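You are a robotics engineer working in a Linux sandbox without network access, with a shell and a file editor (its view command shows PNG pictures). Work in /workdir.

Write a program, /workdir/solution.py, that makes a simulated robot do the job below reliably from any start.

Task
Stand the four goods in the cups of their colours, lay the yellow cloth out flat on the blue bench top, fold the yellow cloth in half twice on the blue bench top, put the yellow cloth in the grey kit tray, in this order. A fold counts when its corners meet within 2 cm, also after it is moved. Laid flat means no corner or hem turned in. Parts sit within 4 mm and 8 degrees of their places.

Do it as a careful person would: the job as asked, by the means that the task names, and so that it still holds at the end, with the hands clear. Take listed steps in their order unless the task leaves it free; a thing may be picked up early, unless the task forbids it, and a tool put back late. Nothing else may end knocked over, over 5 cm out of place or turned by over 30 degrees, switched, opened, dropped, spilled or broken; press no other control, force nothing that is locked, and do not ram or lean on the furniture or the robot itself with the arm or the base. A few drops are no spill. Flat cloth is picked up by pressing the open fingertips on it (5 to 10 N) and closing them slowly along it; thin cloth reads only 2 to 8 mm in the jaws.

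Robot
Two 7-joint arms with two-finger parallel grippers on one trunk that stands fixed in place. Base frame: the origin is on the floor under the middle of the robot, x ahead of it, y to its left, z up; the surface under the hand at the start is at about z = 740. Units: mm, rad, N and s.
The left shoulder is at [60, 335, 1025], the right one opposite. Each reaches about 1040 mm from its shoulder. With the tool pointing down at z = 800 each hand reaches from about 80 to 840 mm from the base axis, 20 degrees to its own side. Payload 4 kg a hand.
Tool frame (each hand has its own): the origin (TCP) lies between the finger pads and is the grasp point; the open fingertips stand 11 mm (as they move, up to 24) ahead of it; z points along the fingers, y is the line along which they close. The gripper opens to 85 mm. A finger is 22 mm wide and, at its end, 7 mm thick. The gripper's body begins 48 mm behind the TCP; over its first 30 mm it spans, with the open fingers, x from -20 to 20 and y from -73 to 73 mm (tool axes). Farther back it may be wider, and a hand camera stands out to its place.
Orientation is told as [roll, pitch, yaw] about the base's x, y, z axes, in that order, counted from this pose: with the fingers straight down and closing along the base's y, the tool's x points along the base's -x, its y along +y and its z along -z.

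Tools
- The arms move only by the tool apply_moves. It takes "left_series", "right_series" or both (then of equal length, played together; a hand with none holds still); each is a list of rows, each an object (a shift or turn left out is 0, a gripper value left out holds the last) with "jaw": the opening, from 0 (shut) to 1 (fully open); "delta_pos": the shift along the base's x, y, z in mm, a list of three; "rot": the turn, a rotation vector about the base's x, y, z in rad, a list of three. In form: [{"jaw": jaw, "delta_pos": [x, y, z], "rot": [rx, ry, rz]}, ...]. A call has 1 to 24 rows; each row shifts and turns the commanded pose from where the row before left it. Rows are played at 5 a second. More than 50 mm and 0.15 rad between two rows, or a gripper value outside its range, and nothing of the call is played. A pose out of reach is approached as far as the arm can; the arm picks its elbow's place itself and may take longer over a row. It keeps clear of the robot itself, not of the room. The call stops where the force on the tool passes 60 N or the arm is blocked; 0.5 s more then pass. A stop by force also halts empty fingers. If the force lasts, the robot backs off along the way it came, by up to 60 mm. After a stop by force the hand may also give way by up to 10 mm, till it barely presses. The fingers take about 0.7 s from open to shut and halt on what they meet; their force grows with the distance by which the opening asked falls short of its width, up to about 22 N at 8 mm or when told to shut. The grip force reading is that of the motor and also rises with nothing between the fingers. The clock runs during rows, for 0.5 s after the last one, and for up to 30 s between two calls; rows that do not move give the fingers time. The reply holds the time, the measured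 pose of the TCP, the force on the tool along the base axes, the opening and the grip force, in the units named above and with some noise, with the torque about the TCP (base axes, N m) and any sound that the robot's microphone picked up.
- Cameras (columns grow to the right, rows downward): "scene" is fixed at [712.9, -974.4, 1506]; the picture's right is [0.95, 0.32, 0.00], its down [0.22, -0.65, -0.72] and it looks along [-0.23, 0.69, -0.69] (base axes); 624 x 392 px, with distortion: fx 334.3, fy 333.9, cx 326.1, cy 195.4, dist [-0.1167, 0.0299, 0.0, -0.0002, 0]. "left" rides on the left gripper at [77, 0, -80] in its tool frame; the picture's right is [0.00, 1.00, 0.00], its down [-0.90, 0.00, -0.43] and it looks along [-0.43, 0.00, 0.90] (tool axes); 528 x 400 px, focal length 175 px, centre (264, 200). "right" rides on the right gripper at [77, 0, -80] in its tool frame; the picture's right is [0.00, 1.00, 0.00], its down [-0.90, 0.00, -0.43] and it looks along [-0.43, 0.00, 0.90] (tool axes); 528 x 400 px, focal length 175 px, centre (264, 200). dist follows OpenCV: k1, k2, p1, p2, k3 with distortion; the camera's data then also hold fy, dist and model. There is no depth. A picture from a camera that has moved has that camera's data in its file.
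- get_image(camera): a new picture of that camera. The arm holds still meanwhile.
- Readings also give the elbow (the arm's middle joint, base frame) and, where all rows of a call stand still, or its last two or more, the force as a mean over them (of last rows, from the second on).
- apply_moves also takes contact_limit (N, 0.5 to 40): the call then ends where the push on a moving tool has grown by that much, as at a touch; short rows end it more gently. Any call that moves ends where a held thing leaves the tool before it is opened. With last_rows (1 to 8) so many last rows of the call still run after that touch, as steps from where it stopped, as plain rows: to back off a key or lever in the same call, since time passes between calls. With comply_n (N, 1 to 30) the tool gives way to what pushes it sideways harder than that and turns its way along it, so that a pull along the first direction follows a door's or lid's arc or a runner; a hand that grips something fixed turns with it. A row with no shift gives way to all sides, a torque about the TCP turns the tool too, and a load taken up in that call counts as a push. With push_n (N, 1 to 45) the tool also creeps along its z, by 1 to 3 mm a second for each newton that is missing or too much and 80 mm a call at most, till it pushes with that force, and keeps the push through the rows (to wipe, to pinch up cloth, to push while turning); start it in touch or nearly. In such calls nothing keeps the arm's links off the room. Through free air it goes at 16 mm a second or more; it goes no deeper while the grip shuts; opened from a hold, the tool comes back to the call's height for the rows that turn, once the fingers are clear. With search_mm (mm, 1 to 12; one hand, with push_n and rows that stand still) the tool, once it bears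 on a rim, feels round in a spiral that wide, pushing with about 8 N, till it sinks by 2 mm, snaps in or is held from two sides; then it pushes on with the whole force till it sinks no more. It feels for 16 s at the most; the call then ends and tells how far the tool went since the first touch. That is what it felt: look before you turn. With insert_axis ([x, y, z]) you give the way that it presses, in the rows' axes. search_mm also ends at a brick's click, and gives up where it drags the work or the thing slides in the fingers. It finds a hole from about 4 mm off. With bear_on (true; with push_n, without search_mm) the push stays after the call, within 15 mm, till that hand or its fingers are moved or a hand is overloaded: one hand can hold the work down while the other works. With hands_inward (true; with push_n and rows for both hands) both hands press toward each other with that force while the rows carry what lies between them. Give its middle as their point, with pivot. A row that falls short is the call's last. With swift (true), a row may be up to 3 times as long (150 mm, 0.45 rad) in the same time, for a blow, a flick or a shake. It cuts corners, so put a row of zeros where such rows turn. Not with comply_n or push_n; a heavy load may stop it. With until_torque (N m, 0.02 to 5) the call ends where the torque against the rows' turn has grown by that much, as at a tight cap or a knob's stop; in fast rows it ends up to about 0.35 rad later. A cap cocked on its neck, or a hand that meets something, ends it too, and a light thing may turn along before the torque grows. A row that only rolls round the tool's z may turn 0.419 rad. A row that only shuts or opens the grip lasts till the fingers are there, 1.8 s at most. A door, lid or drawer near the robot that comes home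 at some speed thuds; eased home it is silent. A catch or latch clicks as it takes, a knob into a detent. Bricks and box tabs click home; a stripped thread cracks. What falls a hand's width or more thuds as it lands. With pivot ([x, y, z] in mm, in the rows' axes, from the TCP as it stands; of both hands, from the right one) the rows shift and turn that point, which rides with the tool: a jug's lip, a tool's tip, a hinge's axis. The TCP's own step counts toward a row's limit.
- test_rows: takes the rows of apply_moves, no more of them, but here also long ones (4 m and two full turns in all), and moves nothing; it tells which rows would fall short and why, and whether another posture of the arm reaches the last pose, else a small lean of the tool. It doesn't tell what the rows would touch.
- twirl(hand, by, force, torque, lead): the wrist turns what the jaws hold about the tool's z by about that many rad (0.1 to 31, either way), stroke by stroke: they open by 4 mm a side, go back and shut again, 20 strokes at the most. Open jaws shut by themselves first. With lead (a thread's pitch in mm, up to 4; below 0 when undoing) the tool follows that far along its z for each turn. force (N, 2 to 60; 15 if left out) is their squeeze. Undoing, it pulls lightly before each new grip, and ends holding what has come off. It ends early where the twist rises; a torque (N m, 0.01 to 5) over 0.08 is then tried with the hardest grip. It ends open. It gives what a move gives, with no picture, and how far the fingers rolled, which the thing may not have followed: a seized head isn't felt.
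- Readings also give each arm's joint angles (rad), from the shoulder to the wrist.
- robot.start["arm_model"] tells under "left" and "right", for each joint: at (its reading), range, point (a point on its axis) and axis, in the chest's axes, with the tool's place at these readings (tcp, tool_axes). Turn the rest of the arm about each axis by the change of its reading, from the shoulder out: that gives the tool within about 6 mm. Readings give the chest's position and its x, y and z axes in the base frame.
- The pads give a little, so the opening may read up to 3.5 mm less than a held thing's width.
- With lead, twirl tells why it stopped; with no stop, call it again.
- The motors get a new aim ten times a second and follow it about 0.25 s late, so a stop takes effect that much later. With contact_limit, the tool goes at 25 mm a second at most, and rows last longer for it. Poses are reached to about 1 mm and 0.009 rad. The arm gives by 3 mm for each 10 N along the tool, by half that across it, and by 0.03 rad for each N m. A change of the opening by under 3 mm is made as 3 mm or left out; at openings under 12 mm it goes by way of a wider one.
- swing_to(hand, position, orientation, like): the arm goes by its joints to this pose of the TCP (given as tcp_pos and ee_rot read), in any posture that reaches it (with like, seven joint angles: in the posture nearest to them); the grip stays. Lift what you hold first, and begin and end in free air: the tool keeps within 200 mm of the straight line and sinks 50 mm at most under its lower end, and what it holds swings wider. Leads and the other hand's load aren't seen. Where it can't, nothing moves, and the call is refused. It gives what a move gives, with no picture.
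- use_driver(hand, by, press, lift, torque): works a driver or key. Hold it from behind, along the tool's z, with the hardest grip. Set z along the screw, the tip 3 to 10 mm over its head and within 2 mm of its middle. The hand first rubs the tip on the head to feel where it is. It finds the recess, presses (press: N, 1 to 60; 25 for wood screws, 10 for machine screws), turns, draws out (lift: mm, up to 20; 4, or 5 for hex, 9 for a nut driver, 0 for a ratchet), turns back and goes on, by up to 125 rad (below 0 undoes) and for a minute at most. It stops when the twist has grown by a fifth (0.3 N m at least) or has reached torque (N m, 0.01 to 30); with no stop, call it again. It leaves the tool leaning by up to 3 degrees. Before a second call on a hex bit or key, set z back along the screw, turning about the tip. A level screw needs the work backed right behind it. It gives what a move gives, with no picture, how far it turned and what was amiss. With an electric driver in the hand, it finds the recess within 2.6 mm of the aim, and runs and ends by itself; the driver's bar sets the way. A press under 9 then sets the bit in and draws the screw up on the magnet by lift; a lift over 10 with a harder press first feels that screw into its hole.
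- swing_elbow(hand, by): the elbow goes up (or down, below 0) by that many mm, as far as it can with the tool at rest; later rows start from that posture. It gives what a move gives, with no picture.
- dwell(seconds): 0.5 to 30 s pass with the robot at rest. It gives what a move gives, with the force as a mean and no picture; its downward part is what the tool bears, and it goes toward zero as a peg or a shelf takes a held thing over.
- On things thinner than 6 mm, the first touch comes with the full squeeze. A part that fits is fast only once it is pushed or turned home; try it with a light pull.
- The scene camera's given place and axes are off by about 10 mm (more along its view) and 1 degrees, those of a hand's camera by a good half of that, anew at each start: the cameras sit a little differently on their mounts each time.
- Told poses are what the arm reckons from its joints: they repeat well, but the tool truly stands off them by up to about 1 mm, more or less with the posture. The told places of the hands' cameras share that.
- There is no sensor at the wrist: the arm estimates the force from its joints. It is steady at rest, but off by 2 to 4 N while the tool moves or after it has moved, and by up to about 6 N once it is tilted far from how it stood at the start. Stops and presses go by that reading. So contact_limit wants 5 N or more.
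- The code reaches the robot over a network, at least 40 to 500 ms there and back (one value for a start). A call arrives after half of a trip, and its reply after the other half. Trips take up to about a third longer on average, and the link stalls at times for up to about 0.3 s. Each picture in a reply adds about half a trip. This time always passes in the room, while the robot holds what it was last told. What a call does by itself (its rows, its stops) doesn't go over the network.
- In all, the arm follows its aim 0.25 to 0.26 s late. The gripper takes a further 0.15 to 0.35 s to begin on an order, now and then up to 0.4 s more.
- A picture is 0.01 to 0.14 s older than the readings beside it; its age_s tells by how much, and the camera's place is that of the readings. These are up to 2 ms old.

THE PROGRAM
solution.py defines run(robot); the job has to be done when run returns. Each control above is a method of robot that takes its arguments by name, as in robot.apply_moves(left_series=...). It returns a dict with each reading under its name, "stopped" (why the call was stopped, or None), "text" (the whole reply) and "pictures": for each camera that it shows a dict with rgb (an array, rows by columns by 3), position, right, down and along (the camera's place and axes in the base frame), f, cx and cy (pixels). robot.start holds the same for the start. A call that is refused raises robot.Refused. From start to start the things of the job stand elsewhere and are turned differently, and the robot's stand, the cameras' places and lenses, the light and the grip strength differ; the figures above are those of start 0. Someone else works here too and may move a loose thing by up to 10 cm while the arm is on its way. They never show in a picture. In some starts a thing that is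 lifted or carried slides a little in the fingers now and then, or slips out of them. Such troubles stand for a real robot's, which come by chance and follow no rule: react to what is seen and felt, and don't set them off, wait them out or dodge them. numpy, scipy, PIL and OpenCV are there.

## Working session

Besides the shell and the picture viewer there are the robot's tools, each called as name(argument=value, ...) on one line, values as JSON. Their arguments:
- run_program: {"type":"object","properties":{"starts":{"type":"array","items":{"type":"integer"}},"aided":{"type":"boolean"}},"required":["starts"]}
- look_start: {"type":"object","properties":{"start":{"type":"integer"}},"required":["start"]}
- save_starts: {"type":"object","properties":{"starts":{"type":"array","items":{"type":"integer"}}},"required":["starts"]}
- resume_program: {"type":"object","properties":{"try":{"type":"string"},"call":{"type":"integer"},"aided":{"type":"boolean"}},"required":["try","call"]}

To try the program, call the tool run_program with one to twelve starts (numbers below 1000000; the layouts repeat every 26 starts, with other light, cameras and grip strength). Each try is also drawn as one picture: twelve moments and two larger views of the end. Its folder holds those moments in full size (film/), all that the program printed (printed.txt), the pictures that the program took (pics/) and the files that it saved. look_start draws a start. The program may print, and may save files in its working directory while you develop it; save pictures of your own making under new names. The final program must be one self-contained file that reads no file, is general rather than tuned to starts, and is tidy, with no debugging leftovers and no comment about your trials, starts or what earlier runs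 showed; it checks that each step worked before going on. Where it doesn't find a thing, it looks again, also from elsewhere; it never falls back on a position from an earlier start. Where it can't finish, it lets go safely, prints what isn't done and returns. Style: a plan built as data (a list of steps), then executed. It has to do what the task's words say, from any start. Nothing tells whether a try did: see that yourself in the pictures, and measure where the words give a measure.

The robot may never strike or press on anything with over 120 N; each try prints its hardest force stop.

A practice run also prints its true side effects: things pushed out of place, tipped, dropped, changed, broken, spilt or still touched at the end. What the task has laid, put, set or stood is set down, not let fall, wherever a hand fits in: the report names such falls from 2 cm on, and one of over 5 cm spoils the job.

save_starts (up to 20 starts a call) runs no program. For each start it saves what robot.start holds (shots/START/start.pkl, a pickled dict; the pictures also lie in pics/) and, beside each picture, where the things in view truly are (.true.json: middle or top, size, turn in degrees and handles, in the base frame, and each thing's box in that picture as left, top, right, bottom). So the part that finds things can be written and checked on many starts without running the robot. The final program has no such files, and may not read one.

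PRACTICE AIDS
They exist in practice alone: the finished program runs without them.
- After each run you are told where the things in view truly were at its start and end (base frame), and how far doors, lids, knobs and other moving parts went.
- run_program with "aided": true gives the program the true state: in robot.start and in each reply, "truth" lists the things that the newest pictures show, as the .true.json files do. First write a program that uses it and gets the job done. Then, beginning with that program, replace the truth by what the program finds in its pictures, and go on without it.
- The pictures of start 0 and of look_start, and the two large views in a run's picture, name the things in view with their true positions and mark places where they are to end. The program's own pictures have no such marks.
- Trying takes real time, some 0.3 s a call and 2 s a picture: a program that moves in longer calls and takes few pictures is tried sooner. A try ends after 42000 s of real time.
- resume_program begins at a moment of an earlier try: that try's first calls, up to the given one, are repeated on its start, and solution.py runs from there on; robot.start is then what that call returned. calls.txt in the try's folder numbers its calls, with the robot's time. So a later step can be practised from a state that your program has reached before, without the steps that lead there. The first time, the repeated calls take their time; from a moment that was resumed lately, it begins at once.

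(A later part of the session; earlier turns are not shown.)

```bash
cd /workdir && wc -l src/*.py && cat src/70_cloth_seen.py src/72_cloth_hands.py
```

```text
    65 src/10_head.py
   220 src/20_arms.py
   124 src/30_views.py
   186 src/40_scene.py
   168 src/45_goods_seen.py
   195 src/50_job.py
   103 src/60_goods.py
   166 src/62_goods_plan.py
   194 src/64_goods_move.py
   133 src/70_cloth_seen.py
   228 src/72_cloth_hands.py
   157 src/73_smooth.py
   176 src/74_spread.py
   112 src/76_fold.py
    43 src/90_plan.py
  2270 total
# ---------------------------------------------------------------- the cloth's outline

CLOTH = 315.0    # side of the square cloth
SPACING = 2.0    # between the points of an outline


def cross(a, b):
    return a[..., 0] * b[..., 1] - a[..., 1] * b[..., 0]


class Outline:
    """The cloth's silhouette on a level surface, as evenly spaced points that run anticlockwise."""

    def __init__(self, points):
        points = gaussian_filter1d(points, 0.8, axis=0, mode="wrap")
        area = cross(points, np.roll(points, -1, 0)).sum() / 2
        loop = np.r_[points, points[:1]][::int(np.sign(area))]
        run = np.r_[0, np.cumsum(np.linalg.norm(np.diff(loop, axis=0), axis=1))]
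        self.points = np.stack([np.interp(np.arange(0, run[-1], SPACING), run, loop[:, k]) for k in (0, 1)], 1)
        self.area = abs(float(area))
        moments = cv2.moments(self.points.astype(np.float32))
        self.middle = np.array([moments["m10"], moments["m01"]]) / moments["m00"]

    @property
    def spread(self):
        """The share of the cloth's full area that it covers."""
        return self.area / CLOTH ** 2

    def angles(self, arm):
        """The inner angle at every point, between the points that far before and after it."""
        steps = int(arm / SPACING)
        before, after = (np.roll(self.points, shift, 0) - self.points for shift in (steps, -steps))
        return np.arctan2(cross(after, before), (after * before).sum(1)) % (2 * np.pi)

    @cached_property
    def corners(self):
        """Indices of the points where the outline bends sharply outward."""
        angles = (self.angles(10.0) + self.angles(24.0) + self.angles(44.0)) / 3
        return np.flatnonzero((angles == minimum_filter1d(angles, 17, mode="wrap")) & (angles < 2.5))

    def between(self, first, last):
        """The points from one index on to another."""
        return self.points[(first + np.arange((last - first) % len(self.points) + 1)) % len(self.points)]

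    def depth(self, xy):
        """How far a point lies inside the outline."""
        return cv2.pointPolygonTest(self.points.astype(np.float32), tuple(map(float, xy)), True)

    @cached_property
    def frame(self):
        """The four corners, anticlockwise, of the quadrilateral whose sides fit the outline best."""
        corners = cv2.boxPoints(cv2.minAreaRect(self.points.astype(np.float32))).astype(float)
        corners = corners[::int(np.sign(cross(corners[1] - corners[0], corners[2] - corners[1])))]
        for _ in range(3):
            sides = np.roll(corners, -1, 0) - corners
            offsets = self.points[:, None] - corners
            nearest = np.abs(cross(sides, offsets) / np.linalg.norm(sides, axis=1)).argmin(1)
            shares = (offsets * sides).sum(2) / (sides ** 2).sum(1)
            lines = []
            for k in range(4):
                points = self.points[(nearest == k) & (np.abs(shares[:, k] - 0.5) < 0.42)]
                points = points if len(points) > 5 else corners[[k, (k + 1) % 4]]
                lines.append(cv2.fitLine(points.astype(np.float32), cv2.DIST_L1, 0, 0.01, 0.01).reshape(2, 2))
            if any(abs(cross(lines[k - 1][0], lines[k][0])) < 0.5 for k in range(4)):
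                break
            corners = np.array([p + u * cross(q - p, v) / cross(u, v)
                                for (u, p), (v, q) in zip(lines[-1:] + lines, lines)], float)
        return corners

    @property
    def sides(self):
        return np.linalg.norm(np.roll(self.frame, -1, 0) - self.frame, axis=1)

    @property
    def corner_gaps(self):
        """How far the outline stays from each corner of its frame."""
        return np.linalg.norm(self.points[:, None] - self.frame, axis=2).min(0)

    def corner_toward(self, way):
        """The index of the frame's corner that lies farthest in a direction."""
        return int(np.argmax(self.frame @ way))

    def side_toward(self, way):
        """The index of the frame's side, and of its first corner, that faces a direction."""
        return int(np.argmax(cross(way, np.roll(self.frame, -1, 0) - self.frame)))

    def side_point(self, k, share=0.5):
        """The place on the outline at a share of the way along the frame's side k, and the inward direction there."""
        a, b, c, d = np.roll(self.frame, -k, 0)
        point = a + share * (b - a)
        inward = unit(d + share * (c - d) - point)
        offsets = self.points - point
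        close = (np.abs(cross(offsets, inward)) < 30) & (offsets @ inward < 60)
        return point + inward * (np.median(offsets[close] @ inward) if close.any() else 0.0), inward

    @property
    def raggedness(self):
        """The greatest distance from the outline to its frame."""
        frame = self.frame.astype(np.float32)
        return max(abs(cv2.pointPolygonTest(frame, tuple(point), True)) for point in self.points)


def trace_cloth(view, level=BENCH_Z + 2):
    """The outline of the largest yellow patch in a picture (or None), and whether all of it shows."""
    count, labels, stats, _ = cv2.connectedComponentsWithStats(cv2.morphologyEx(view.mask("yellow"), cv2.MORPH_CLOSE, disc(1)))
    if count < 2 or stats[1:, cv2.CC_STAT_AREA].max() < 300:
        return None, False
    patch = (labels == 1 + stats[1:, cv2.CC_STAT_AREA].argmax()).astype(np.uint8)
    pixels, normals = view.outline(patch)
    if len(pixels) < 30:
        return None, False
    beyond = pixels + 4 * normals
    fingers = (sample(view.hsv[..., 1], beyond) < 0.2) & (beyond[:, 1] > 0.55 * view.size[1])
    whole = view.inside(cv2.findNonZero(patch)[:, 0], 5).all() and fingers.sum() < 4
    return Outline(view.on_level(pixels, level)), bool(whole)


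def bluntness(view, outline, k):
    """How far the cloth's border in a close picture stays from where the edges at the outline's corner k would meet."""
    corner = outline.frame[k]
    points = view.on_level(view.outline(view.mask("yellow"))[0], BENCH_Z + 2)
    points = points[np.linalg.norm(points - corner, axis=1) < 90]
    lines = []
    for j in (1, -1):
        edge = unit(outline.frame[(k + j) % 4] - corner)
        near = points[(np.abs((points - corner) @ edge - 36) < 20) & (np.abs(cross(edge, points - corner)) < 14)]
        if len(near) < 10:
            return max(outline.corner_gaps[k], 12.0)
        lines.append((np.median(cross(edge, near - corner)), edge))
    offsets, edges = zip(*lines)
    meeting = corner + np.linalg.solve([across(edge) for edge in edges], offsets)
    outward = -unit(edges[0] + edges[1])
    return float(((meeting - points) @ outward).min())
# ---------------------------------------------------------------- handling the cloth

# The fingers close across the yaw, from the opening, while the hand shifts by the level vector draw.
Grip = namedtuple("Grip", "xy yaw opening draw", defaults=(np.zeros(2),))
# A straight pull that lays hanging cloth down; the heading points from the right hand to the left one.
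Lay = namedtuple("Lay", "end direction heading travel")

PARKED = {"left": Pose(np.array([470.0, 360.0, 950.0]), tool(np.pi), JAW_MAX),
          "right": Pose(np.array([460.0, -450.0, 950.0]), tool(-2.6), JAW_MAX)}


def reaching(hand, tip, yaw, jaw=0.0, splay=np.zeros(2), level=False):
    """The pose with the fingertips at tip, leant from or toward the shoulder as far as the arm requires;
    if level, only in the way that keeps both fingertips at one height."""
    outward = unit((tip - SHOULDER[hand])[:2])
    if posture(hand, tip, FINGERS_DOWN).span < 450:
        outward = -outward
    if level:
        outward = along(yaw) * np.copysign(1.0, along(yaw) @ outward)
    poses = []
    for lean in np.arange(0.0, 0.6 if level else 1.2, 0.04):
        rot = tool(yaw, 0.0, splay + lean * outward)
        pose = Pose(tip - rot[:, 2] * fingertip(jaw), rot, jaw)
        arm = posture(hand, pose.pos, rot)
        slack = min(714 - arm.span, arm.span - 290, 200 * (1.88 - arm.bend), 200 * (arm.bend - 0.33))
        if slack > 0:
            return pose
        poses.append((slack - 20 * lean, pose))
    return max(poses, key=lambda option: option[0])[1]


def slant(pose):
    return float(np.arccos(np.clip(-pose.rot[2, 2], -1, 1)))


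def overhead(xy, distance):
    """A pose from which the left hand's camera sees what lies round xy, clear of its own fingers."""
    outward = xy - SHOULDER["left"][:2]
    xy = xy + max(380 - norm(outward), 0) * unit(outward)
    for lean in np.arange(0.0, 0.7, 0.05):
        rot = tool(np.pi, 0.0, lean * unit(outward))
        pose = Pose(at(xy, BENCH_Z) - rot @ np.array([77 - 0.1 * distance, 0, distance - 80]), rot, JAW_MAX)
        if ease("left", pose.pos, rot) > 0:
            break
    return pose


def look_at_cloth(job, label="seen"):
    """Find the whole outline of the cloth, first where it is expected and then along the bench."""
    bench, xy, outline = job.bench, job.cloth_place, None
    places = [np.array([(bench.near + bench.far) / 2 - 60, bench.left - y]) for y in (300, 550, 750)]
    for distance in (420, 460, 500, 500, 500, 500):
        xy = np.clip(xy, [300, -200], [720, bench.left - 200])
        job.shift({"left": overhead(xy, distance), "right": PARKED["right"]})
        outline, whole = trace_cloth(job.look("left"))
        if whole or not outline and not places:
            break
        xy = outline.middle if outline else places.pop(0)
    if not outline:
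        raise Trouble("the cloth was not found")
    job.cloth, job.cloth_place = outline, outline.middle
    debug_tell(job, label, job.cloth)


def cloth_room(job, points):
    """How far points lie inside the part of the bench where the hands can work on the cloth."""
    cups = np.array([job.tray.cup(colour) for colour in CUPS])
    to_cups = np.linalg.norm(points[..., None, :] - cups, axis=-1).min(-1)
    return np.min([(job.bench.margins(points) - [20, 60, 12, 130]).min(-1), job.tray.distance(points) - 40, to_cups - 95], 0)


def clearance(job, poses):
    """How far the hands in these poses stay from the tray, the goods and the walls, less a margin."""
    points = job.obstacles()
    return min(min(hand_gap(pose, points[np.linalg.norm(points - pose.pos, axis=1) < 220]), job.wall_gap(pose) - 10) - 8
               for pose in poses)


def plan_lays(job, angles, span, width, travels, signs=(1, -1), wish=None):
    """Lays with these headings that have room on the bench, those that are easiest to reach first. The function
    wish adds costs for the places where they might end."""
    bench = job.bench
    ends = np.stack(np.meshgrid(np.arange(max(bench.near, 255), bench.far, 10.0), np.arange(-200, 420, 10.0)), -1).reshape(-1, 2)
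    border = np.array([(a, b) for a in np.linspace(0, 1, 6) for b in np.linspace(-0.5, 0.5, 5) if a in (0, 1) or abs(b) == 0.5])
    options = []
    for angle, sign, travel in itertools.product(angles, signs, travels):
        line, direction = along(angle), sign * across(along(angle))
        # The cloth's lower edge first touches the bench some way after the start.
        swept = ends[:, None] + (15 - border[:, :1] * (0.9 * travel + 15)) * direction + border[:, 1:] * width * line
        cost = 4 * np.maximum(-cloth_room(job, swept).min(1), 0) + 0.6 * (max(travels) - travel) + 100 * abs(angle - angles[0])
        for hand, (back, most) in itertools.product(HANDS, ((0, 690), (0.8 * travel, 760), (travel, 820))):
            tips = ends - back * direction + SIDE[hand] * span / 2 * line
            distance = np.linalg.norm(tips - SHOULDER[hand][:2], axis=1)
            cost += (0.5 * np.maximum(distance - most, 0) + 0.03 * distance) * (1 if span else 0.3)
            cost += 0.5 * np.maximum(400 - distance, 0) + 2 * np.maximum(260 - tips[:, 0], 0)
            cost += 4 * np.maximum(138 - bench.margins(tips)[:, 1], 0)
        if wish:
            cost += wish(ends, direction)
        options.append((cost.min(), Lay(ends[cost.argmin()], direction, angle, travel)))
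    return [lay for _, lay in sorted(options, key=lambda option: option[0])]


class Hold:
    """Grips for one hand or both, and the poses in which the hands carry the cloth by them."""

    def __init__(self, grips, splay=0.0):
        self.grips, self.splay, self.slack = grips, splay, 0.0
        tips = {hand: grip.xy + grip.draw for hand, grip in grips.items()}
        line = tips["left"] - tips["right"] if len(grips) == 2 else np.zeros(2)
        self.middle, self.span = np.mean(list(tips.values()), 0), norm(line)
        self.heading = np.pi / 2 + wrap(heading(line) - np.pi / 2)

    def poses(self, middle, height, angle, jaw=0.0, wider=0.0, level=False):
        return {hand: reaching(hand, at(middle + SIDE[hand] * (self.span + self.slack + wider) / 2 * along(angle), BENCH_Z + height),
                               grip.yaw + angle - self.heading, jaw, -SIDE[hand] * self.splay * along(angle), level)
                for hand, grip in self.grips.items()}

    def open_poses(self, height):
        return {hand: reaching(hand, at(grip.xy, BENCH_Z + height), grip.yaw, grip.opening,
                               -SIDE[hand] * self.splay * along(self.heading), level=True)
                for hand, grip in self.grips.items()}

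    def comfort(self, job, lay):
        """How well the arms can take these grips and make the lay with them; below 0 they cannot."""
        start = lay.end - lay.travel * lay.direction
        stages = [self.open_poses(5), self.poses((self.middle + start) / 2, 150, (self.heading + lay.heading) / 2),
                  self.poses(start, 200, lay.heading), self.poses(lay.end, 10, lay.heading)]
        comforts = [ease(hand, pose.pos, pose.rot) for poses in (stages[0], stages[-1]) for hand, pose in poses.items()]
        comforts += [2 * arm_gap(poses) for poses in stages + [self.poses(self.middle, 60, self.heading), hovering(stages[0])] if len(poses) == 2]
        comforts += [3 * clearance(job, poses.values()) for poses in (stages[0], stages[2], stages[3])]
        comforts += [roll_room(hand, [poses[hand] for poses in stages]) for hand in self.grips]
        return min(comforts) + 0.02 * np.minimum(comforts, 150).mean()


def best_hold(job, grips, lays_for, splay=0.0):
    """Share two grips out to the hands, or give one to the left, and turn each hand the way that suits it best.
    Returns the hold, the first of its lays that the arms can make, and their comfort."""
    options = []
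    for order in itertools.permutations(grips):
        hold = Hold(dict(zip(HANDS, order)), splay)
        if abs(hold.heading - np.pi / 2) > 1.9:
            continue
        turned = [Hold({hand: grip._replace(yaw=grip.yaw + flip) for hand, grip, flip in zip(HANDS, order, flips)}, splay)
                  for flips in itertools.product((0, np.pi), repeat=len(grips))]
        for lay in lays_for(hold)[:6]:
            options.append(max(((each, lay, each.comfort(job, lay)) for each in turned), key=lambda option: option[2]))
            if options[-1][2] > 0:
                break
    return max(options, key=lambda option: option[2])


def holding(job):
    return [hand for hand in HANDS if 0.7 < job.arms.opening(hand) < 18]


def hovering(poses):
    """The poses raised over the goods, with the hands a little farther apart."""
    return {hand: pose._replace(pos=pose.pos + [0, 30 * SIDE[hand] * (len(poses) - 1), 145]) for hand, pose in poses.items()}


def approach(job, poses):
    """Bring the hands from above to just over these poses, and park a hand that has none."""
    job.shift({**PARKED, **hovering(poses)})
    job.go({hand: pose._replace(pos=pose.pos + 40 * UP) for hand, pose in poses.items()},
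           {**{hand: pose._replace(pos=pose.pos + 11 * np.sin(slant(pose)) * UP) for hand, pose in poses.items()}, "step": 15})


def pinch(job, hold):
    """Press the open fingertips on the cloth and close them along it. Returns whether all grips took;
    if not, the hands let go."""
    arms, grips = job.arms, hold.grips
    approach(job, hold.open_poses(5 + (TRAY_FLOOR_Z - BENCH_Z) * (job.tray.distance(hold.middle) < 0)))
    rows = int(np.ceil(max(grip.opening for grip in grips.values()) / 13))
    shares = np.r_[np.linspace(0, 1, rows + 1), 1, 1]
    if arms.move(*({hand: Pose(arms.pos(hand) + share * at(grip.draw, 0.0), None, (1 - share) * grip.opening)
                    for hand, grip in grips.items()} for share in shares), push_n=7.0):
        arms.move({**{hand: Pose(jaw=0.0) for hand in grips}, "rows": 4}, push_n=7.0)
    debug("pinched", [arms.opening(hand) for hand in grips], [round(arms.tip(hand)[2]) for hand in grips])
    if set(holding(job)) == set(grips):
        return True
    open_hands(job, {hand: -at(grip.draw, 0.0)[:2] for hand, grip in grips.items()}, 50.0)
    return False


def hang_and_lay(job, hold, lay, length, last_height):
    """Lift the cloth, of which this length hangs down, and pull it along the lay while lowering it, at first
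    so gently that the bench draws its lower edge back."""
    def leg(back, height, step=25, **options):
        return {**hold.poses(lay.end - back * lay.direction, height, lay.heading, **options), "step": step}

    start = lay.end - lay.travel * lay.direction
    legs = [{**hold.poses(hold.middle, 50, hold.heading, wider=-hold.slack, level=True), "step": 25}]
    for share in np.linspace(0, 1, 5)[1:]:
        legs.append({**hold.poses(hold.middle + share ** 2 * (start - hold.middle), 50 + (length - 35) * min(1.5 * share, 1),
                                  hold.heading + share * (lay.heading - hold.heading), wider=(share - 1) * hold.slack), "step": 40})
    job.go(*legs, {"rows": 4})
    debug_look(job, hold, "hanging")
    knee = 0.7 * length
    back = min(1.15 * knee, 0.62 * lay.travel)
    job.go(leg(back, knee), leg((back + 25) / 2, knee / 2 + 14), leg(25, last_height + 14, level=True), leg(0, last_height, 15, level=True))
    if set(holding(job)) != set(hold.grips):
        raise Trouble("the cloth slipped out of the fingers")


def open_hands(job, shifts, opening):
    """Open the fingers while the hands shift by their level vectors, and lift them off."""
    here = {hand: job.arms.pos(hand) for hand in shifts}
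    legs = [{hand: Pose(here[hand] + share * at(shift, 0.0), None, share * opening) for hand, shift in shifts.items()}
            for share in (1 / 3, 2 / 3, 1, 1)]
    job.go(*legs, {**{hand: Pose(here[hand] + at(1.3 * shift, 70.0)) for hand, shift in shifts.items()}, "step": 24})


def free_hands(job):
    """Set down whatever cloth the hands still hold, where the bench is clear, and open them."""
    hands = holding(job)
    empty = [hand for hand in HANDS if hand not in hands]
    if empty:
        job.arms.move({hand: Pose(jaw=45.0) for hand in empty}, {}, {hand: job.rise(hand)[hand] for hand in empty})
    if hands:
        job.arms.move({"left": Pose(), **{hand: PARKED[hand] for hand in empty}})
        hold = Hold({hand: Grip(job.arms.tip(hand)[:2], yaw_of(job.arms.rot(hand)), 0.0) for hand in hands}, 0.15)
        lay = plan_lays(job, [np.pi / 2], 200, 300, [250], [1])[0]
        height = job.arms.tip(hands[0])[2] - BENCH_Z
        if height > 70:
            job.arms.move(hold.poses(hold.middle, height, hold.heading), hold.poses(lay.end - 200 * lay.direction, height, hold.heading),
                          {**hold.poses(lay.end, 20, hold.heading), "step": 30})
        open_hands(job, {hand: np.zeros(2) for hand in hands}, 45.0)
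    job.unwind()
```

```bash
cd /workdir && cat src/73_smooth.py src/74_spread.py src/76_fold.py src/90_plan.py; cat exp/v4.py exp/dbg.py
```

```text
# ---------------------------------------------------------------- smoothing the cloth with the fingertips

BLUNT = 5.0    # a corner that ends this far short of a right angle's tip is turned in or pleated


def stroke_poses(hand, way, yaw):
    """Poses of one orientation with the shut fingertips just above the places along a way."""
    rot = max((reaching(hand, at(xy, BENCH_Z), yaw) for xy in way), key=slant).rot
    return [Pose(at(xy, BENCH_Z + 5) - rot[:, 2] * fingertip(0.0), rot, 0.0) for xy in way]


def stroke_options(job, hand, way):
    """The hand's poses along a way at its three best yaws, as (comfort, poses)."""
    options = []
    for twist in np.arange(8) * np.pi / 4:
        poses = stroke_poses(hand, way, heading(way[-1] - way[0]) + twist)
        comfort = min(30.0, 3 * clearance(job, poses), *(ease(hand, pose.pos, pose.rot) for pose in poses))
        options.append((comfort - 6 * abs(np.cos(twist)) - 25 * slant(poses[0]) - 100 * (comfort < 0), poses))
    return sorted(options, key=lambda option: -option[0])[:3]


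def plan_strokes(job, ways):
    """Share two ways out to the hands and turn each hand as suits it best. Returns the comfort and the poses."""
    options = []
    for order in itertools.permutations(ways):
        choices = [stroke_options(job, hand, way) for hand, way in zip(HANDS, order)]
        for (first, left), (second, right) in itertools.product(*choices):
            pairs = [dict(zip(HANDS, poses)) for poses in zip(left, right)]
            gap = min(map(arm_gap, pairs + [hovering(pairs[0]), hovering(pairs[-1])]))
            options.append((first + second + min(gap, 20) - 100 * (gap < 0), {"left": left, "right": right}))
    return max(options, key=lambda option: option[0])


def start_stroke(job, way, push):
    """Touch the cloth at the start of a way with the shut fingertips of the hand that suits it best. Returns that hand
    and its poses along the way at the height of the touch."""
    comfort, hand, poses = max(((comfort - 20 * arm_cost, hand, poses) for arm_cost, hand in enumerate(HANDS)
                                for comfort, poses in stroke_options(job, hand, way)), key=lambda option: option[0])
    if comfort < -50:
        return None, []
    debug_stroke({hand: poses}, push)
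    approach(job, {hand: poses[0]})
    job.go({hand: Pose(), "rows": 3}, push_n=push)
    return hand, [pose._replace(pos=pose.pos + job.arms.pos(hand) - poses[0].pos) for pose in poses]


def end_stroke(job, poses):
    job.go({**{hand: Pose(job.arms.pos(hand) + 40 * UP) for hand in poses}, "step": 20}, hovering(poses))
    look_at_cloth(job)


def tug(job, k):
    """Press a fingertip on the very tip of the cloth's corner k and draw it outward, which opens a pleat behind it."""
    outline = job.cloth
    outward = unit(outline.frame[k] - outline.middle)
    tip = outline.points[np.argmax(outline.points @ outward)]
    hand, poses = start_stroke(job, [tip - 2 * outward, outline.frame[k] + 14 * outward], 4.0)
    if hand:
        job.go({hand: poses[1], "step": 8}, push_n=4.0)
        end_stroke(job, {hand: poses[1]})


def brush(job, k):
    """Sweep a fingertip outward just above the cloth's corner k, which turns a flap on top of it out,
    and press that flat."""
    corner, gap = job.cloth.frame[k], job.cloth.corner_gaps[k]
    hand, poses = start_stroke(job, [corner + depth * unit(job.cloth.middle - corner) for depth in (2 * gap + 28, 12, 2)], 3.0)
    if hand:
        start, end, tip = (Pose(pose.pos + 3 * UP) for pose in poses)
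        job.go({hand: start}, {hand: end, "step": 8})
        job.go({hand: tip, "rows": 4}, push_n=5.0)
        end_stroke(job, {hand: poses[2]})


def corner_spot(outline, k, depth):
    """The place nearest to the frame's corner k that lies this deep inside the outline."""
    corner = outline.frame[k % 4]
    grid = corner + np.stack(np.meshgrid(*[np.arange(-120.0, 121, 3)] * 2), -1).reshape(-1, 2)
    for xy in grid[np.argsort(np.linalg.norm(grid - corner, axis=1))]:
        if outline.depth(xy) >= depth:
            return xy
    return outline.middle


def plan_tow(job, outline, k):
    """Poses for both hands that draw the cloth away by the corners of side k, or None if there is no room for it."""
    first, second = (corner_spot(outline, k + j, 15.0) for j in (0, 1))
    edge = unit(second - first)
    outward = -across(edge)
    wider = np.clip((CLOTH - 35 - norm(second - first)) / 2, 0, 10) * edge
    for distance in (90.0, 65.0, 40.0):
        if cloth_room(job, outline.frame[[k, (k + 1) % 4]] + distance * outward).min() > -12:
            comfort, poses = plan_strokes(job, [[xy, xy + distance / 2 * outward + side * wider, xy + distance * outward + side * wider]
                                               for xy, side in ((first, -1), (second, 1))])
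            if comfort > -50:
                return poses
    return None


def tow(job, k):
    """Press the shut fingertips on the corners of side k and draw the cloth along, which straightens all that trails."""
    arms, poses = job.arms, plan_tow(job, job.cloth, k)
    if not poses:
        return
    debug_stroke(poses)
    approach(job, {hand: path[0] for hand, path in poses.items()})
    job.go({**{hand: Pose() for hand in HANDS}, "rows": 3}, push_n=4.5)
    shifts = {hand: arms.pos(hand) - path[0].pos for hand, path in poses.items()}
    job.go(*({**{hand: Pose(path[k].pos + shifts[hand]) for hand, path in poses.items()}, "step": 12} for k in (1, 2)), push_n=4.5)
    job.cloth_place = job.cloth.middle + (poses["left"][-1].pos - poses["left"][0].pos)[:2]
    end_stroke(job, {hand: path[-1] for hand, path in poses.items()})


def is_square(outline):
    """Whether the outline is the cloth's whole square, with no hem turned in."""
    debug("square?", outline.spread, outline.sides, outline.corner_gaps, outline.raggedness)
    return outline.spread > 0.97 and outline.sides.min() > CLOTH - 11 and outline.raggedness < 5 + 0.7 * outline.corner_gaps.max()


def is_sharp(job, k):
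    """Whether the cloth's corner k lies out to its tip; unless it plainly does not, look at it closely."""
    if job.cloth.corner_gaps[k] > 14:
        return False
    xy = np.minimum(job.cloth.frame[k], [job.bench.far - 100, job.bench.left - 170])
    job.shift({"left": overhead(xy, 240), "right": PARKED["right"]})
    gap = bluntness(job.look("left"), job.cloth, k)
    debug_corner(job, k, gap)
    return gap < BLUNT


def open_corner(job, way):
    """Work on the corner that lies in a direction until it is sharp. Returns whether it is."""
    for remedy in (tug, brush, tug, None):
        k = job.cloth.corner_toward(way)
        if is_sharp(job, k):
            return True
        if not remedy or job.cloth.corner_gaps[k] > 36:
            return False
        remedy(job, k)


def smooth_cloth(job, direction):
    """Tow the cloth against the direction of its lay, to the sides and forward while that may help, and open its
    corners. Returns the directions of the corners that stay turned in, or None if it needs another lay anyway."""
    for _ in range(2):
        for way, least in zip((-direction, across(direction), -across(direction), direction), (0.72, 0.85, 0.88, 0.9)):
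            if is_square(job.cloth) or job.cloth.spread < least:
                break
            k = job.cloth.side_toward(way)
            if job.cloth.corner_gaps[[k, (k + 1) % 4]].max() < 26:
                tow(job, k)
        if job.cloth.spread < 0.91 or job.cloth.corner_gaps.max() > 36:
            return None
        blunt = [way for way in job.cloth.frame - job.cloth.middle if not open_corner(job, way)]
        if blunt or is_square(job.cloth):
            return blunt
    return None
# ---------------------------------------------------------------- spreading the cloth

# One lift and lay: by a "tip" alone, by the two ends of the "length", or by the corners of an "edge";
# a "turn" is a lift by two opposite sides after which the cloth is laid the other side up.
Lift = namedtuple("Lift", "kind hold lay length")


def tip_grip(outline, index, opening=48.0):
    """A grip that closes across a tip of the outline."""
    tip = outline.points[index]
    flanks = outline.points[(index + np.r_[-22:-8, 9:23]) % len(outline.points)]
    inward = unit(flanks.mean(0) - tip)
    return Grip(tip + 26 * inward, heading(inward), opening)


def flank_grip(outline, index, partner, opening):
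    """A grip on the edge beside a tip, on the side that lies farther from the line to the partner tip."""
    points = outline.points
    flanks = [points[(index + way * np.array([26, 36, 46])) % len(points)][::way] for way in (1, -1)]
    axis = unit(points[partner] - points[index])
    before, place, after = max(flanks, key=lambda flank: abs(cross(axis, flank[1] - points[index])))
    inward = across(unit(after - before))
    return Grip(place + 12 * inward, heading(inward), opening)


def corner_grip(outline, index, partner, opening):
    """A grip at a corner that closes along the edge toward the partner corner, with the inner finger at rest."""
    if outline.angles(50.0)[index] < 1.2:
        return tip_grip(outline, index)
    corner = outline.points[index]
    edge = unit(outline.points[partner] - corner)
    inward = across(edge) * np.sign(cross(edge, outline.middle - corner))
    xy = corner + edge * (opening / 2 + 5) + 11 * inward
    for _ in range(20):
        inner, outer = (outline.depth(xy + side * opening / 2 * edge) for side in (1, -1))
        if inner < 8:
            xy = xy + 1.5 * inward
        elif outer < 4:
            xy = xy + 1.5 * edge
    return Grip(xy, heading(inward), opening, opening / 2 * edge)


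def edge_pairs(outline, last):
    """Pairs of corners, as (cost, first, second), ordered by how much they look like the ends of one of the
    cloth's own edges. What trailed in the last lay hung lowest, so it is a true corner."""
    points, angles = outline.points, outline.angles(30.0)
    ahead = points @ last.lay.direction if last else np.zeros(len(points))
    ahead = (ahead - ahead.min()) / (200 if outline.spread > 0.92 else 15)
    pairs = []
    for first, second in itertools.permutations(outline.corners, 2):
        chord = points[second] - points[first]
        offsets = cross(outline.between(first, second) - points[first], unit(chord))
        if 210 < norm(chord) < 345 and offsets.max() < 70:
            cost = max(CLOTH - 5 - norm(chord), 3 * (norm(chord) - CLOTH - 8), 0) / 25
            cost += offsets.max() / 12 - offsets.min() / 25 + ahead[[first, second]].min()
            bluntness = np.maximum(np.abs(angles[[first, second]] - np.pi / 2) - 0.2, 0).sum()
            pairs.append((cost + bluntness * (2 if outline.spread > 0.6 else 1), first, second))
    return sorted(pairs)


def lift_by_two(job, kind, grips):
    """The lift by two grips, laid sideways on, or None if the arms cannot make it."""
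    def lays_for(hold):
        body = cross(along(hold.heading), job.cloth.middle - hold.middle)
        signs = [np.sign(body) * (1 if kind == "turn" else -1)] if abs(body) > 40 else [1, -1]
        angles = np.pi / 2 + np.array([0, 0.3, -0.3])
        return plan_lays(job, angles, hold.span, max(hold.span, CLOTH), [460, 400, 340], signs)

    hold, lay, comfort = best_hold(job, grips, lays_for)
    debug("comfort", comfort)
    length = 230.0 if kind == "turn" else 295 * min(1.0, 295 / hold.span)
    return Lift(kind, hold, lay, length) if comfort > 0 and hold.span > 165 else None


def side_grips(outline, k, share, inset, opening):
    """Grips that close along side k, at a share of its length, and along the opposite side, straight across."""
    return [Grip(point + inset * inward, heading(inward), opening)
            for point, inward in (outline.side_point(k, share), outline.side_point((k + 2) % 4, 1 - share))]


def lift_to_turn(job, way, opening):
    """The lift that turns the cloth over. It leaves a wide flap with the corner that lies in this direction on top."""
    k = job.cloth.corner_toward(way)
    options = sorted([(k, 0.22), ((k - 1) % 4, 0.78)], key=lambda side: abs(job.cloth.side_point(*side)[1][0]))
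    return next(filter(None, (lift_by_two(job, "turn", side_grips(job.cloth, *side, 12.0, opening)) for side in options)), None)


def lift_by_edge(job, last, limit, opening):
    outline = job.cloth
    for cost, first, second in edge_pairs(outline, last)[:4]:
        debug("pair", cost, outline.points[first].round(), outline.points[second].round())
        grips = [corner_grip(outline, first, second, opening), corner_grip(outline, second, first, opening)]
        lift = cost < limit and lift_by_two(job, "edge", grips)
        if lift:
            lift.hold.slack = np.clip(CLOTH - 8 - norm(outline.points[first] - outline.points[second]), 0, 14)
            return lift
    return None


def lift_by_length(job, last, opening):
    """One grip is taken beside the blunter end, so that the two free corners do not come to lie on each other."""
    outline, points = job.cloth, job.cloth.points
    distances = np.linalg.norm(points[:, None] - points, axis=2)
    ends = np.unravel_index(distances.argmax(), distances.shape)
    if distances.max() < 290:
        return None
    if last.kind == "tip":
        sharp, blunt = sorted(ends, key=lambda end: -points[end] @ last.lay.direction)
    else:
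        sharp, blunt = sorted(ends, key=lambda end: outline.angles(60.0)[end])
    second = flank_grip(outline, blunt, sharp, opening) if distances.max() > 350 else tip_grip(outline, blunt)
    return lift_by_two(job, "length", [tip_grip(outline, sharp), second])


def lift_by_tip(job, last, opening):
    """The lift by the tip that trailed last, else by another one, else by a place within the outline."""
    outline = job.cloth
    merits = np.linalg.norm(outline.points - outline.middle, axis=1) - 12 * outline.angles(24.0)
    if last:
        merits -= outline.points @ last.lay.direction
    tips = sorted({*outline.corners, merits.argmax()}, key=lambda index: -merits[index])
    grips = [tip_grip(outline, index, opening) for index in tips[:4]]
    grips += [Grip((point + outline.middle) / 2, yaw, opening)
              for point in [outline.middle, *outline.points[tips[:4]]] for yaw in job.tray.yaw + np.array([0, np.pi / 2])]
    lays = plan_lays(job, [0.0, -0.5], 0.0, 220, [490, 450, 410], [1])
    for grip in grips:
        hold, lay, comfort = best_hold(job, [grip], lambda _: lays)
        if comfort > -5 and outline.depth(grip.xy) > 0:
            return Lift("tip", hold, lay, 410.0)
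    raise Trouble("the cloth lies out of reach")


def next_lift(job, history, misses, blunt):
    """Choose how to lift the cloth next. Hung from one tip, it shows a true corner; hung by its length, a second
    one next to it; hung by these two, it opens. A narrow grip takes the top layer alone but may miss."""
    spread, last, kinds = job.cloth.spread, (history or [None])[-1], [lift.kind for lift in history]
    opening = (44.0 if spread > 0.85 else 40.0 if spread > 0.56 else 36.0) + 5 * min(misses, 4)
    lift = blunt and lift_to_turn(job, blunt[0], opening)
    if spread > 0.8 or spread > 0.56 and kinds[-6:] != ["edge"] * 6 or kinds[-1:] == ["length"]:
        lift = lift or lift_by_edge(job, last, 9.0, opening)
    elif kinds[-1:] != ["edge"]:
        lift = lift_by_edge(job, last, 1.2, opening)
    # Where the first rounds have not opened the cloth, it is hung from two tips in turn.
    second_tip = kinds.count("tip") > 2 and kinds[-1] == "tip" != kinds[-2]
    if not lift and kinds[-1:] != ["length"] and "tip" in kinds[-3:] and not second_tip:
        lift = lift_by_length(job, last, opening)
    return lift or lift_by_tip(job, last, (40.0 if kinds.count("tip") > 1 else 48.0) + 6 * min(misses, 5))


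def spread_cloth(job):
    """Lift and lay the cloth, each time by better corners, and smooth it until it lies flat and ready to fold."""
    history, misses = [], 0
    for _ in range(40):
        try:
            look_at_cloth(job)
            last = history[-1] if history else None
            blunt = None if last and last.kind == "turn" else smooth_cloth(job, last.lay.direction if last else along(0.0))
            if blunt == [] and plan_first_fold(job):
                return
            lift = next_lift(job, history, misses, blunt)
            debug_hold(lift.hold, lift.lay, lift.kind)
            if not pinch(job, lift.hold):
                misses += 1
                continue
            hang_and_lay(job, lift.hold, lift.lay, lift.length, 12.0)
            open_hands(job, {hand: SIDE[hand] * norm(grip.draw) * along(lift.lay.heading)
                             for hand, grip in lift.hold.grips.items()}, 56.0)
            history, misses = history + [lift], 0
            job.cloth_place = lift.lay.end - lift.length / 2 * lift.lay.direction
        except Trouble as trouble:
            note(f"The cloth needs another try: {trouble}.")
            free_hands(job)
            history, misses = [], misses + 1
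            if misses > 7:
                break
    raise Trouble("the cloth does not lie flat")
# ---------------------------------------------------------------- folding the cloth and stowing it

def plan_fold(job, k, inset, opening, splay, lays_for, allowance=0.0):
    """The lift by the middles of side k and the opposite one, or None if the arms cannot make it. The half that comes
    to lie below has the longer way round the bend at the fingers, and gets the allowance for it."""
    hold, lay, comfort = best_hold(job, side_grips(job.cloth, k, 0.5, inset, opening), lays_for, splay)
    debug("comfort", comfort)
    shift = -allowance / 2 * along(heading(lay.direction) + hold.heading - lay.heading)
    hold = Hold({hand: grip._replace(xy=grip.xy + shift) for hand, grip in hold.grips.items()}, splay)
    return Lift("fold", hold, lay, (CLOTH - opening) / 2) if comfort >= 0 else None


def plan_first_fold(job):
    """Turned in the air by most of a quarter turn, the cloth lies right for both hands at the next fold."""
    def handy(ends, direction):
        return sum(np.maximum(np.linalg.norm(ends - 55 * direction - SHOULDER[hand][:2], axis=1) - 690, 0)
                   for hand in HANDS)

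    sides = np.roll(job.cloth.frame, -1, 0) - job.cloth.frame
    return plan_fold(job, int(abs(sides[0, 1]) > abs(sides[1, 1])), 12.0, min(VAR["w1"] + 20 * job.missed_folds, 78.0), 0.0,
                     lambda hold: plan_lays(job, [0.35], hold.span, CLOTH, [270, 240], wish=handy))


def plan_second_fold(job):
    """Only a wide grip takes both layers."""
    def by_the_tray(ends, _):
        return 0.4 * np.linalg.norm(ends - job.tray.point(CLOTH_BAY, 0) - [50, 320], axis=1)

    return plan_fold(job, int(np.argmax(job.cloth.sides[:2])), 17.0, VAR["w2"], 0.15,
                     lambda hold: plan_lays(job, [np.pi / 2], hold.span, CLOTH / 2, [250, 220], [1], by_the_tray), VAR["allow"])


def has_size(outline, length, width):
    sides = np.sort(outline.sides)
    debug("size?", outline.spread, outline.sides, outline.corner_gaps, outline.raggedness)
    return np.abs(sides - [width, width, length, length]).max() < 25


def fold(job, lift, length, width):
    """Lift the cloth so that it hangs in two equal halves, lay it down like that, and check its new size."""
    if not lift:
        raise Trouble("the cloth lies out of reach")
    _, hold, lay, hanging = lift
    debug_hold(hold, lay)
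    if not pinch(job, hold):
        job.missed_folds += 1
        raise Trouble("the fingers missed the cloth")
    hang_and_lay(job, hold, lay, hanging, 9.0)
    open_hands(job, {hand: 28 * lay.direction for hand in HANDS}, 50.0)
    job.go({hand: Pose(job.arms.pos(hand) + at(SIDE[hand] * 50 * along(lay.heading), 50.0)) for hand in HANDS})
    job.cloth_place, job.crease = lay.end - 55 * lay.direction, lay.direction
    look_at_cloth(job, "folded")
    if not has_size(job.cloth, length, width):
        raise Trouble("the fold is uneven")


def fold_once(job):
    fold(job, plan_first_fold(job), CLOTH, CLOTH / 2)


def fold_again(job):
    fold(job, plan_second_fold(job), CLOTH / 2, CLOTH / 2)


def tow_path(start, inward, behind, bay, entry):
    """Places, heights and headings for a hand that tows cloth, of which the length behind trails, in a curve
    to the tray and over its wall."""
    controls = np.array([start, start - 110 * inward, bay - 260 * entry, bay - 130 * entry])
    shares = np.linspace(0, 1, 13)[1:, None]
    curve = np.hstack([(1 - shares) ** 3, 3 * (1 - shares) ** 2 * shares, 3 * (1 - shares) * shares ** 2, shares ** 3]) @ controls
    last = (behind - 36) / 2
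    way = [(xy, min(norm(xy - start) * 1.5, 95.0)) for xy in curve]
    way += [(bay - 80 * entry, 90.0), (bay + (last - 30) * entry, 30.0), (bay + last * entry, 13.0)]
    tail, angles = start + behind * inward, [heading(-inward)]
    for xy, _ in way:
        angles.append(angles[-1] + wrap(heading(xy - tail) - angles[-1]))
        tail = xy - 0.7 * behind * along(angles[-1])
    angles[-2:] = [angles[-1] + wrap(heading(entry) - angles[-1])] * 2
    return [(at(xy, BENCH_Z + z), angle) for (xy, z), angle in zip(way, angles[1:])]


def stow_cloth(job):
    """Take the folded cloth by its crease and draw it over the tray's wall into its bay."""
    job.go({"left": PARKED["left"]})
    find_tray(job)
    edge, inward = min((job.cloth.side_point(k) for k in range(4)), key=lambda side: side[1] @ job.crease)
    start, bay = edge + 36 * inward, job.tray.point(CLOTH_BAY, 0)
    behind = 2 * (job.cloth.middle - edge) @ inward - 36
    options = []
    for side, twist in itertools.product((-np.pi / 2, 0, np.pi / 2), (np.pi / 2, -np.pi / 2)):
        entry = along(job.tray.yaw + side)
        hold = Hold({CARRIER: Grip(edge + 8 * inward, heading(-inward) + twist, 56.0, 28 * inward)})
        path = tow_path(start, inward, behind, bay, entry)
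        poses = [reaching(CARRIER, tip, angle + twist) for tip, angle in path]
        comfort = min(roll_room(CARRIER, [hold.open_poses(5)[CARRIER]] + poses), hand_gap(poses[-1], job.obstacles()) - 3, 10)
        detour = np.linalg.norm(np.diff([tip for tip, _ in path], axis=0), axis=1).sum()
        options.append((comfort - 0.1 * detour, hold, poses, entry))
    _, hold, poses, entry = max(options, key=lambda option: option[0])
    debug("comfort", [round(option[0]) for option in options], entry)
    if not pinch(job, hold):
        raise Trouble("the fingers missed the cloth")
    legs = [{CARRIER: pose, "step": 25} for pose in poses]
    job.go(*legs[:4]); debug_look(job, hold, "towing")
    job.go(*legs[4:]); debug_look(job, hold, "towed")
    open_hands(job, {CARRIER: 20 * entry}, 40.0)
    job.cloth, whole = trace_cloth(job.look_from(CARRIER, viewpoint(CARRIER, bay, 930.0, facing(CARRIER, bay, 0.5))), TRAY_FLOOR_Z + 5)
    debug_tell(job, "stowed", job.cloth)
    if not job.cloth or job.tray.distance(job.cloth.points).max() > 0:
        raise Trouble("the cloth is not all in the tray")
    job.cloth_place = job.cloth.middle
    if not has_size(job.cloth, CLOTH / 2, CLOTH / 2):
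        raise Trouble("the folds have shifted")
# ---------------------------------------------------------------- the plan

def stand_clear(job):
    """Check that the goods still stand in their cups, and take the hands away."""
    check_cups(job)
    if len(job.seated) < len(GOODS):
        stand_goods(job)
    job.shift(PARKED)


# After trouble in a step, the hands let go by its release, and the plan goes on so many steps back.
Step = namedtuple("Step", "title action release back tries")

PLAN = [
    Step("find the bench and the tray", get_bearings, Job.unwind, back=0, tries=2),
    Step("stand the four goods in their cups", stand_goods, free_carrier, back=0, tries=3),
    Step("lay the cloth out flat", spread_cloth, free_hands, back=0, tries=2),
    Step("fold the cloth in half", fold_once, free_hands, back=1, tries=5),
    Step("fold the cloth in half again", fold_again, free_hands, back=2, tries=4),
    Step("put the cloth in the tray", stow_cloth, free_hands, back=3, tries=3),
    Step("check the tray and stand clear", stand_clear, free_carrier, back=0, tries=2),
]


def run(robot):
    job, index, failures = Job(robot), 0, [0] * len(PLAN)
    while index < len(PLAN):
        step = PLAN[index]
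        try:
            step.action(job)
            note(f"Done: {step.title}.")
            index += 1
        except Trouble as trouble:
            note(f"Could not {step.title}: {trouble}.")
            with contextlib.suppress(Trouble):
                step.release(job)
            failures[index] += 1
            if failures[index] == step.tries:
                with contextlib.suppress(Trouble):
                    job.shift(PARKED)
                note("Not done: " + "; ".join(step.title for step in PLAN[index:]) + ".")
                return
            index -= step.back
# endless: fold variants, pictures at the pinch
_hang = hang_and_lay
def hang_and_lay(job, hold, lay, length, last_height):
    if last_height == 9.0:
        for hand in HANDS: job.look(hand)
    _hang(job, hold, lay, length, last_height)
_count = [0]
def pick(job):
    n = int(abs(job.robot.start['left_tcp_pos'][0]) * 10) + _count[0]; _count[0] += 1
    VAR.update([dict(w2=85.0, allow=9.8), dict(w2=68.0, allow=9.8)][n % 2], w1=38.0); note('var', dict(VAR))
def again(job): raise Trouble('again')
PLAN[2:] = [Step('pick', pick, free_hands, 0, 9)] + PLAN[2:6] + [Step('again', again, lambda job: None, 5, 99)]
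# ======== dev helpers for the cloth stage
import os
_LIMIT = 900
VAR = dict(w1=38.0, w2=85.0, allow=9.8)
def truth(job):
    for e in _LOG[::-1]:
        for t in e[1].get('truth') or []:
            if 'own_corners' in t: return t
def debug_tell(job, label, outline=None):
    t = truth(job)
    if not t: note(label, 'call', len(_LOG) - 1); return
    c = np.array(t['own_corners'])
    d = [norm(c[k] - c[(k + 1) % 4]) for k in range(4)] + [norm(c[0] - c[2]), norm(c[1] - c[3])]
    note(label, 'call', len(_LOG) - 1, c.astype(int).tolist(), np.round(d).astype(int).tolist(), 'open', t['lies_open'], 'top', t['top_z'])
def debug_look(job, hold, label):
    pass
def debug_corner(job, k, gap):
    note('corner', len(_LOG) - 1, k, gap)
def debug_hold(hold, lay, kind='fold'):
    note('hold', len(_LOG) - 1, {h: [*np.round(g.xy, 1).tolist(), round(float(g.yaw), 2), g.opening] for h, g in hold.grips.items()}, 'span', hold.span, 'lay', lay.end, lay.direction, lay.travel, kind, 'slack', hold.slack)
def debug_stroke(poses, push=0):
    note('stroke', [[(p.pos + p.rot[:, 2] * fingertip(0.0))[:2].round().astype(int).tolist() for p in path] for path in poses.values()], 'comfort', 0, [round(slant(p[0]), 2) for p in poses.values()])
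def soft_goods(job):
    try: stand_goods(job)
    except Trouble as t: note('goods failed', t); free_carrier(job)
PLAN[1] = PLAN[1]._replace(action=soft_goods)
```

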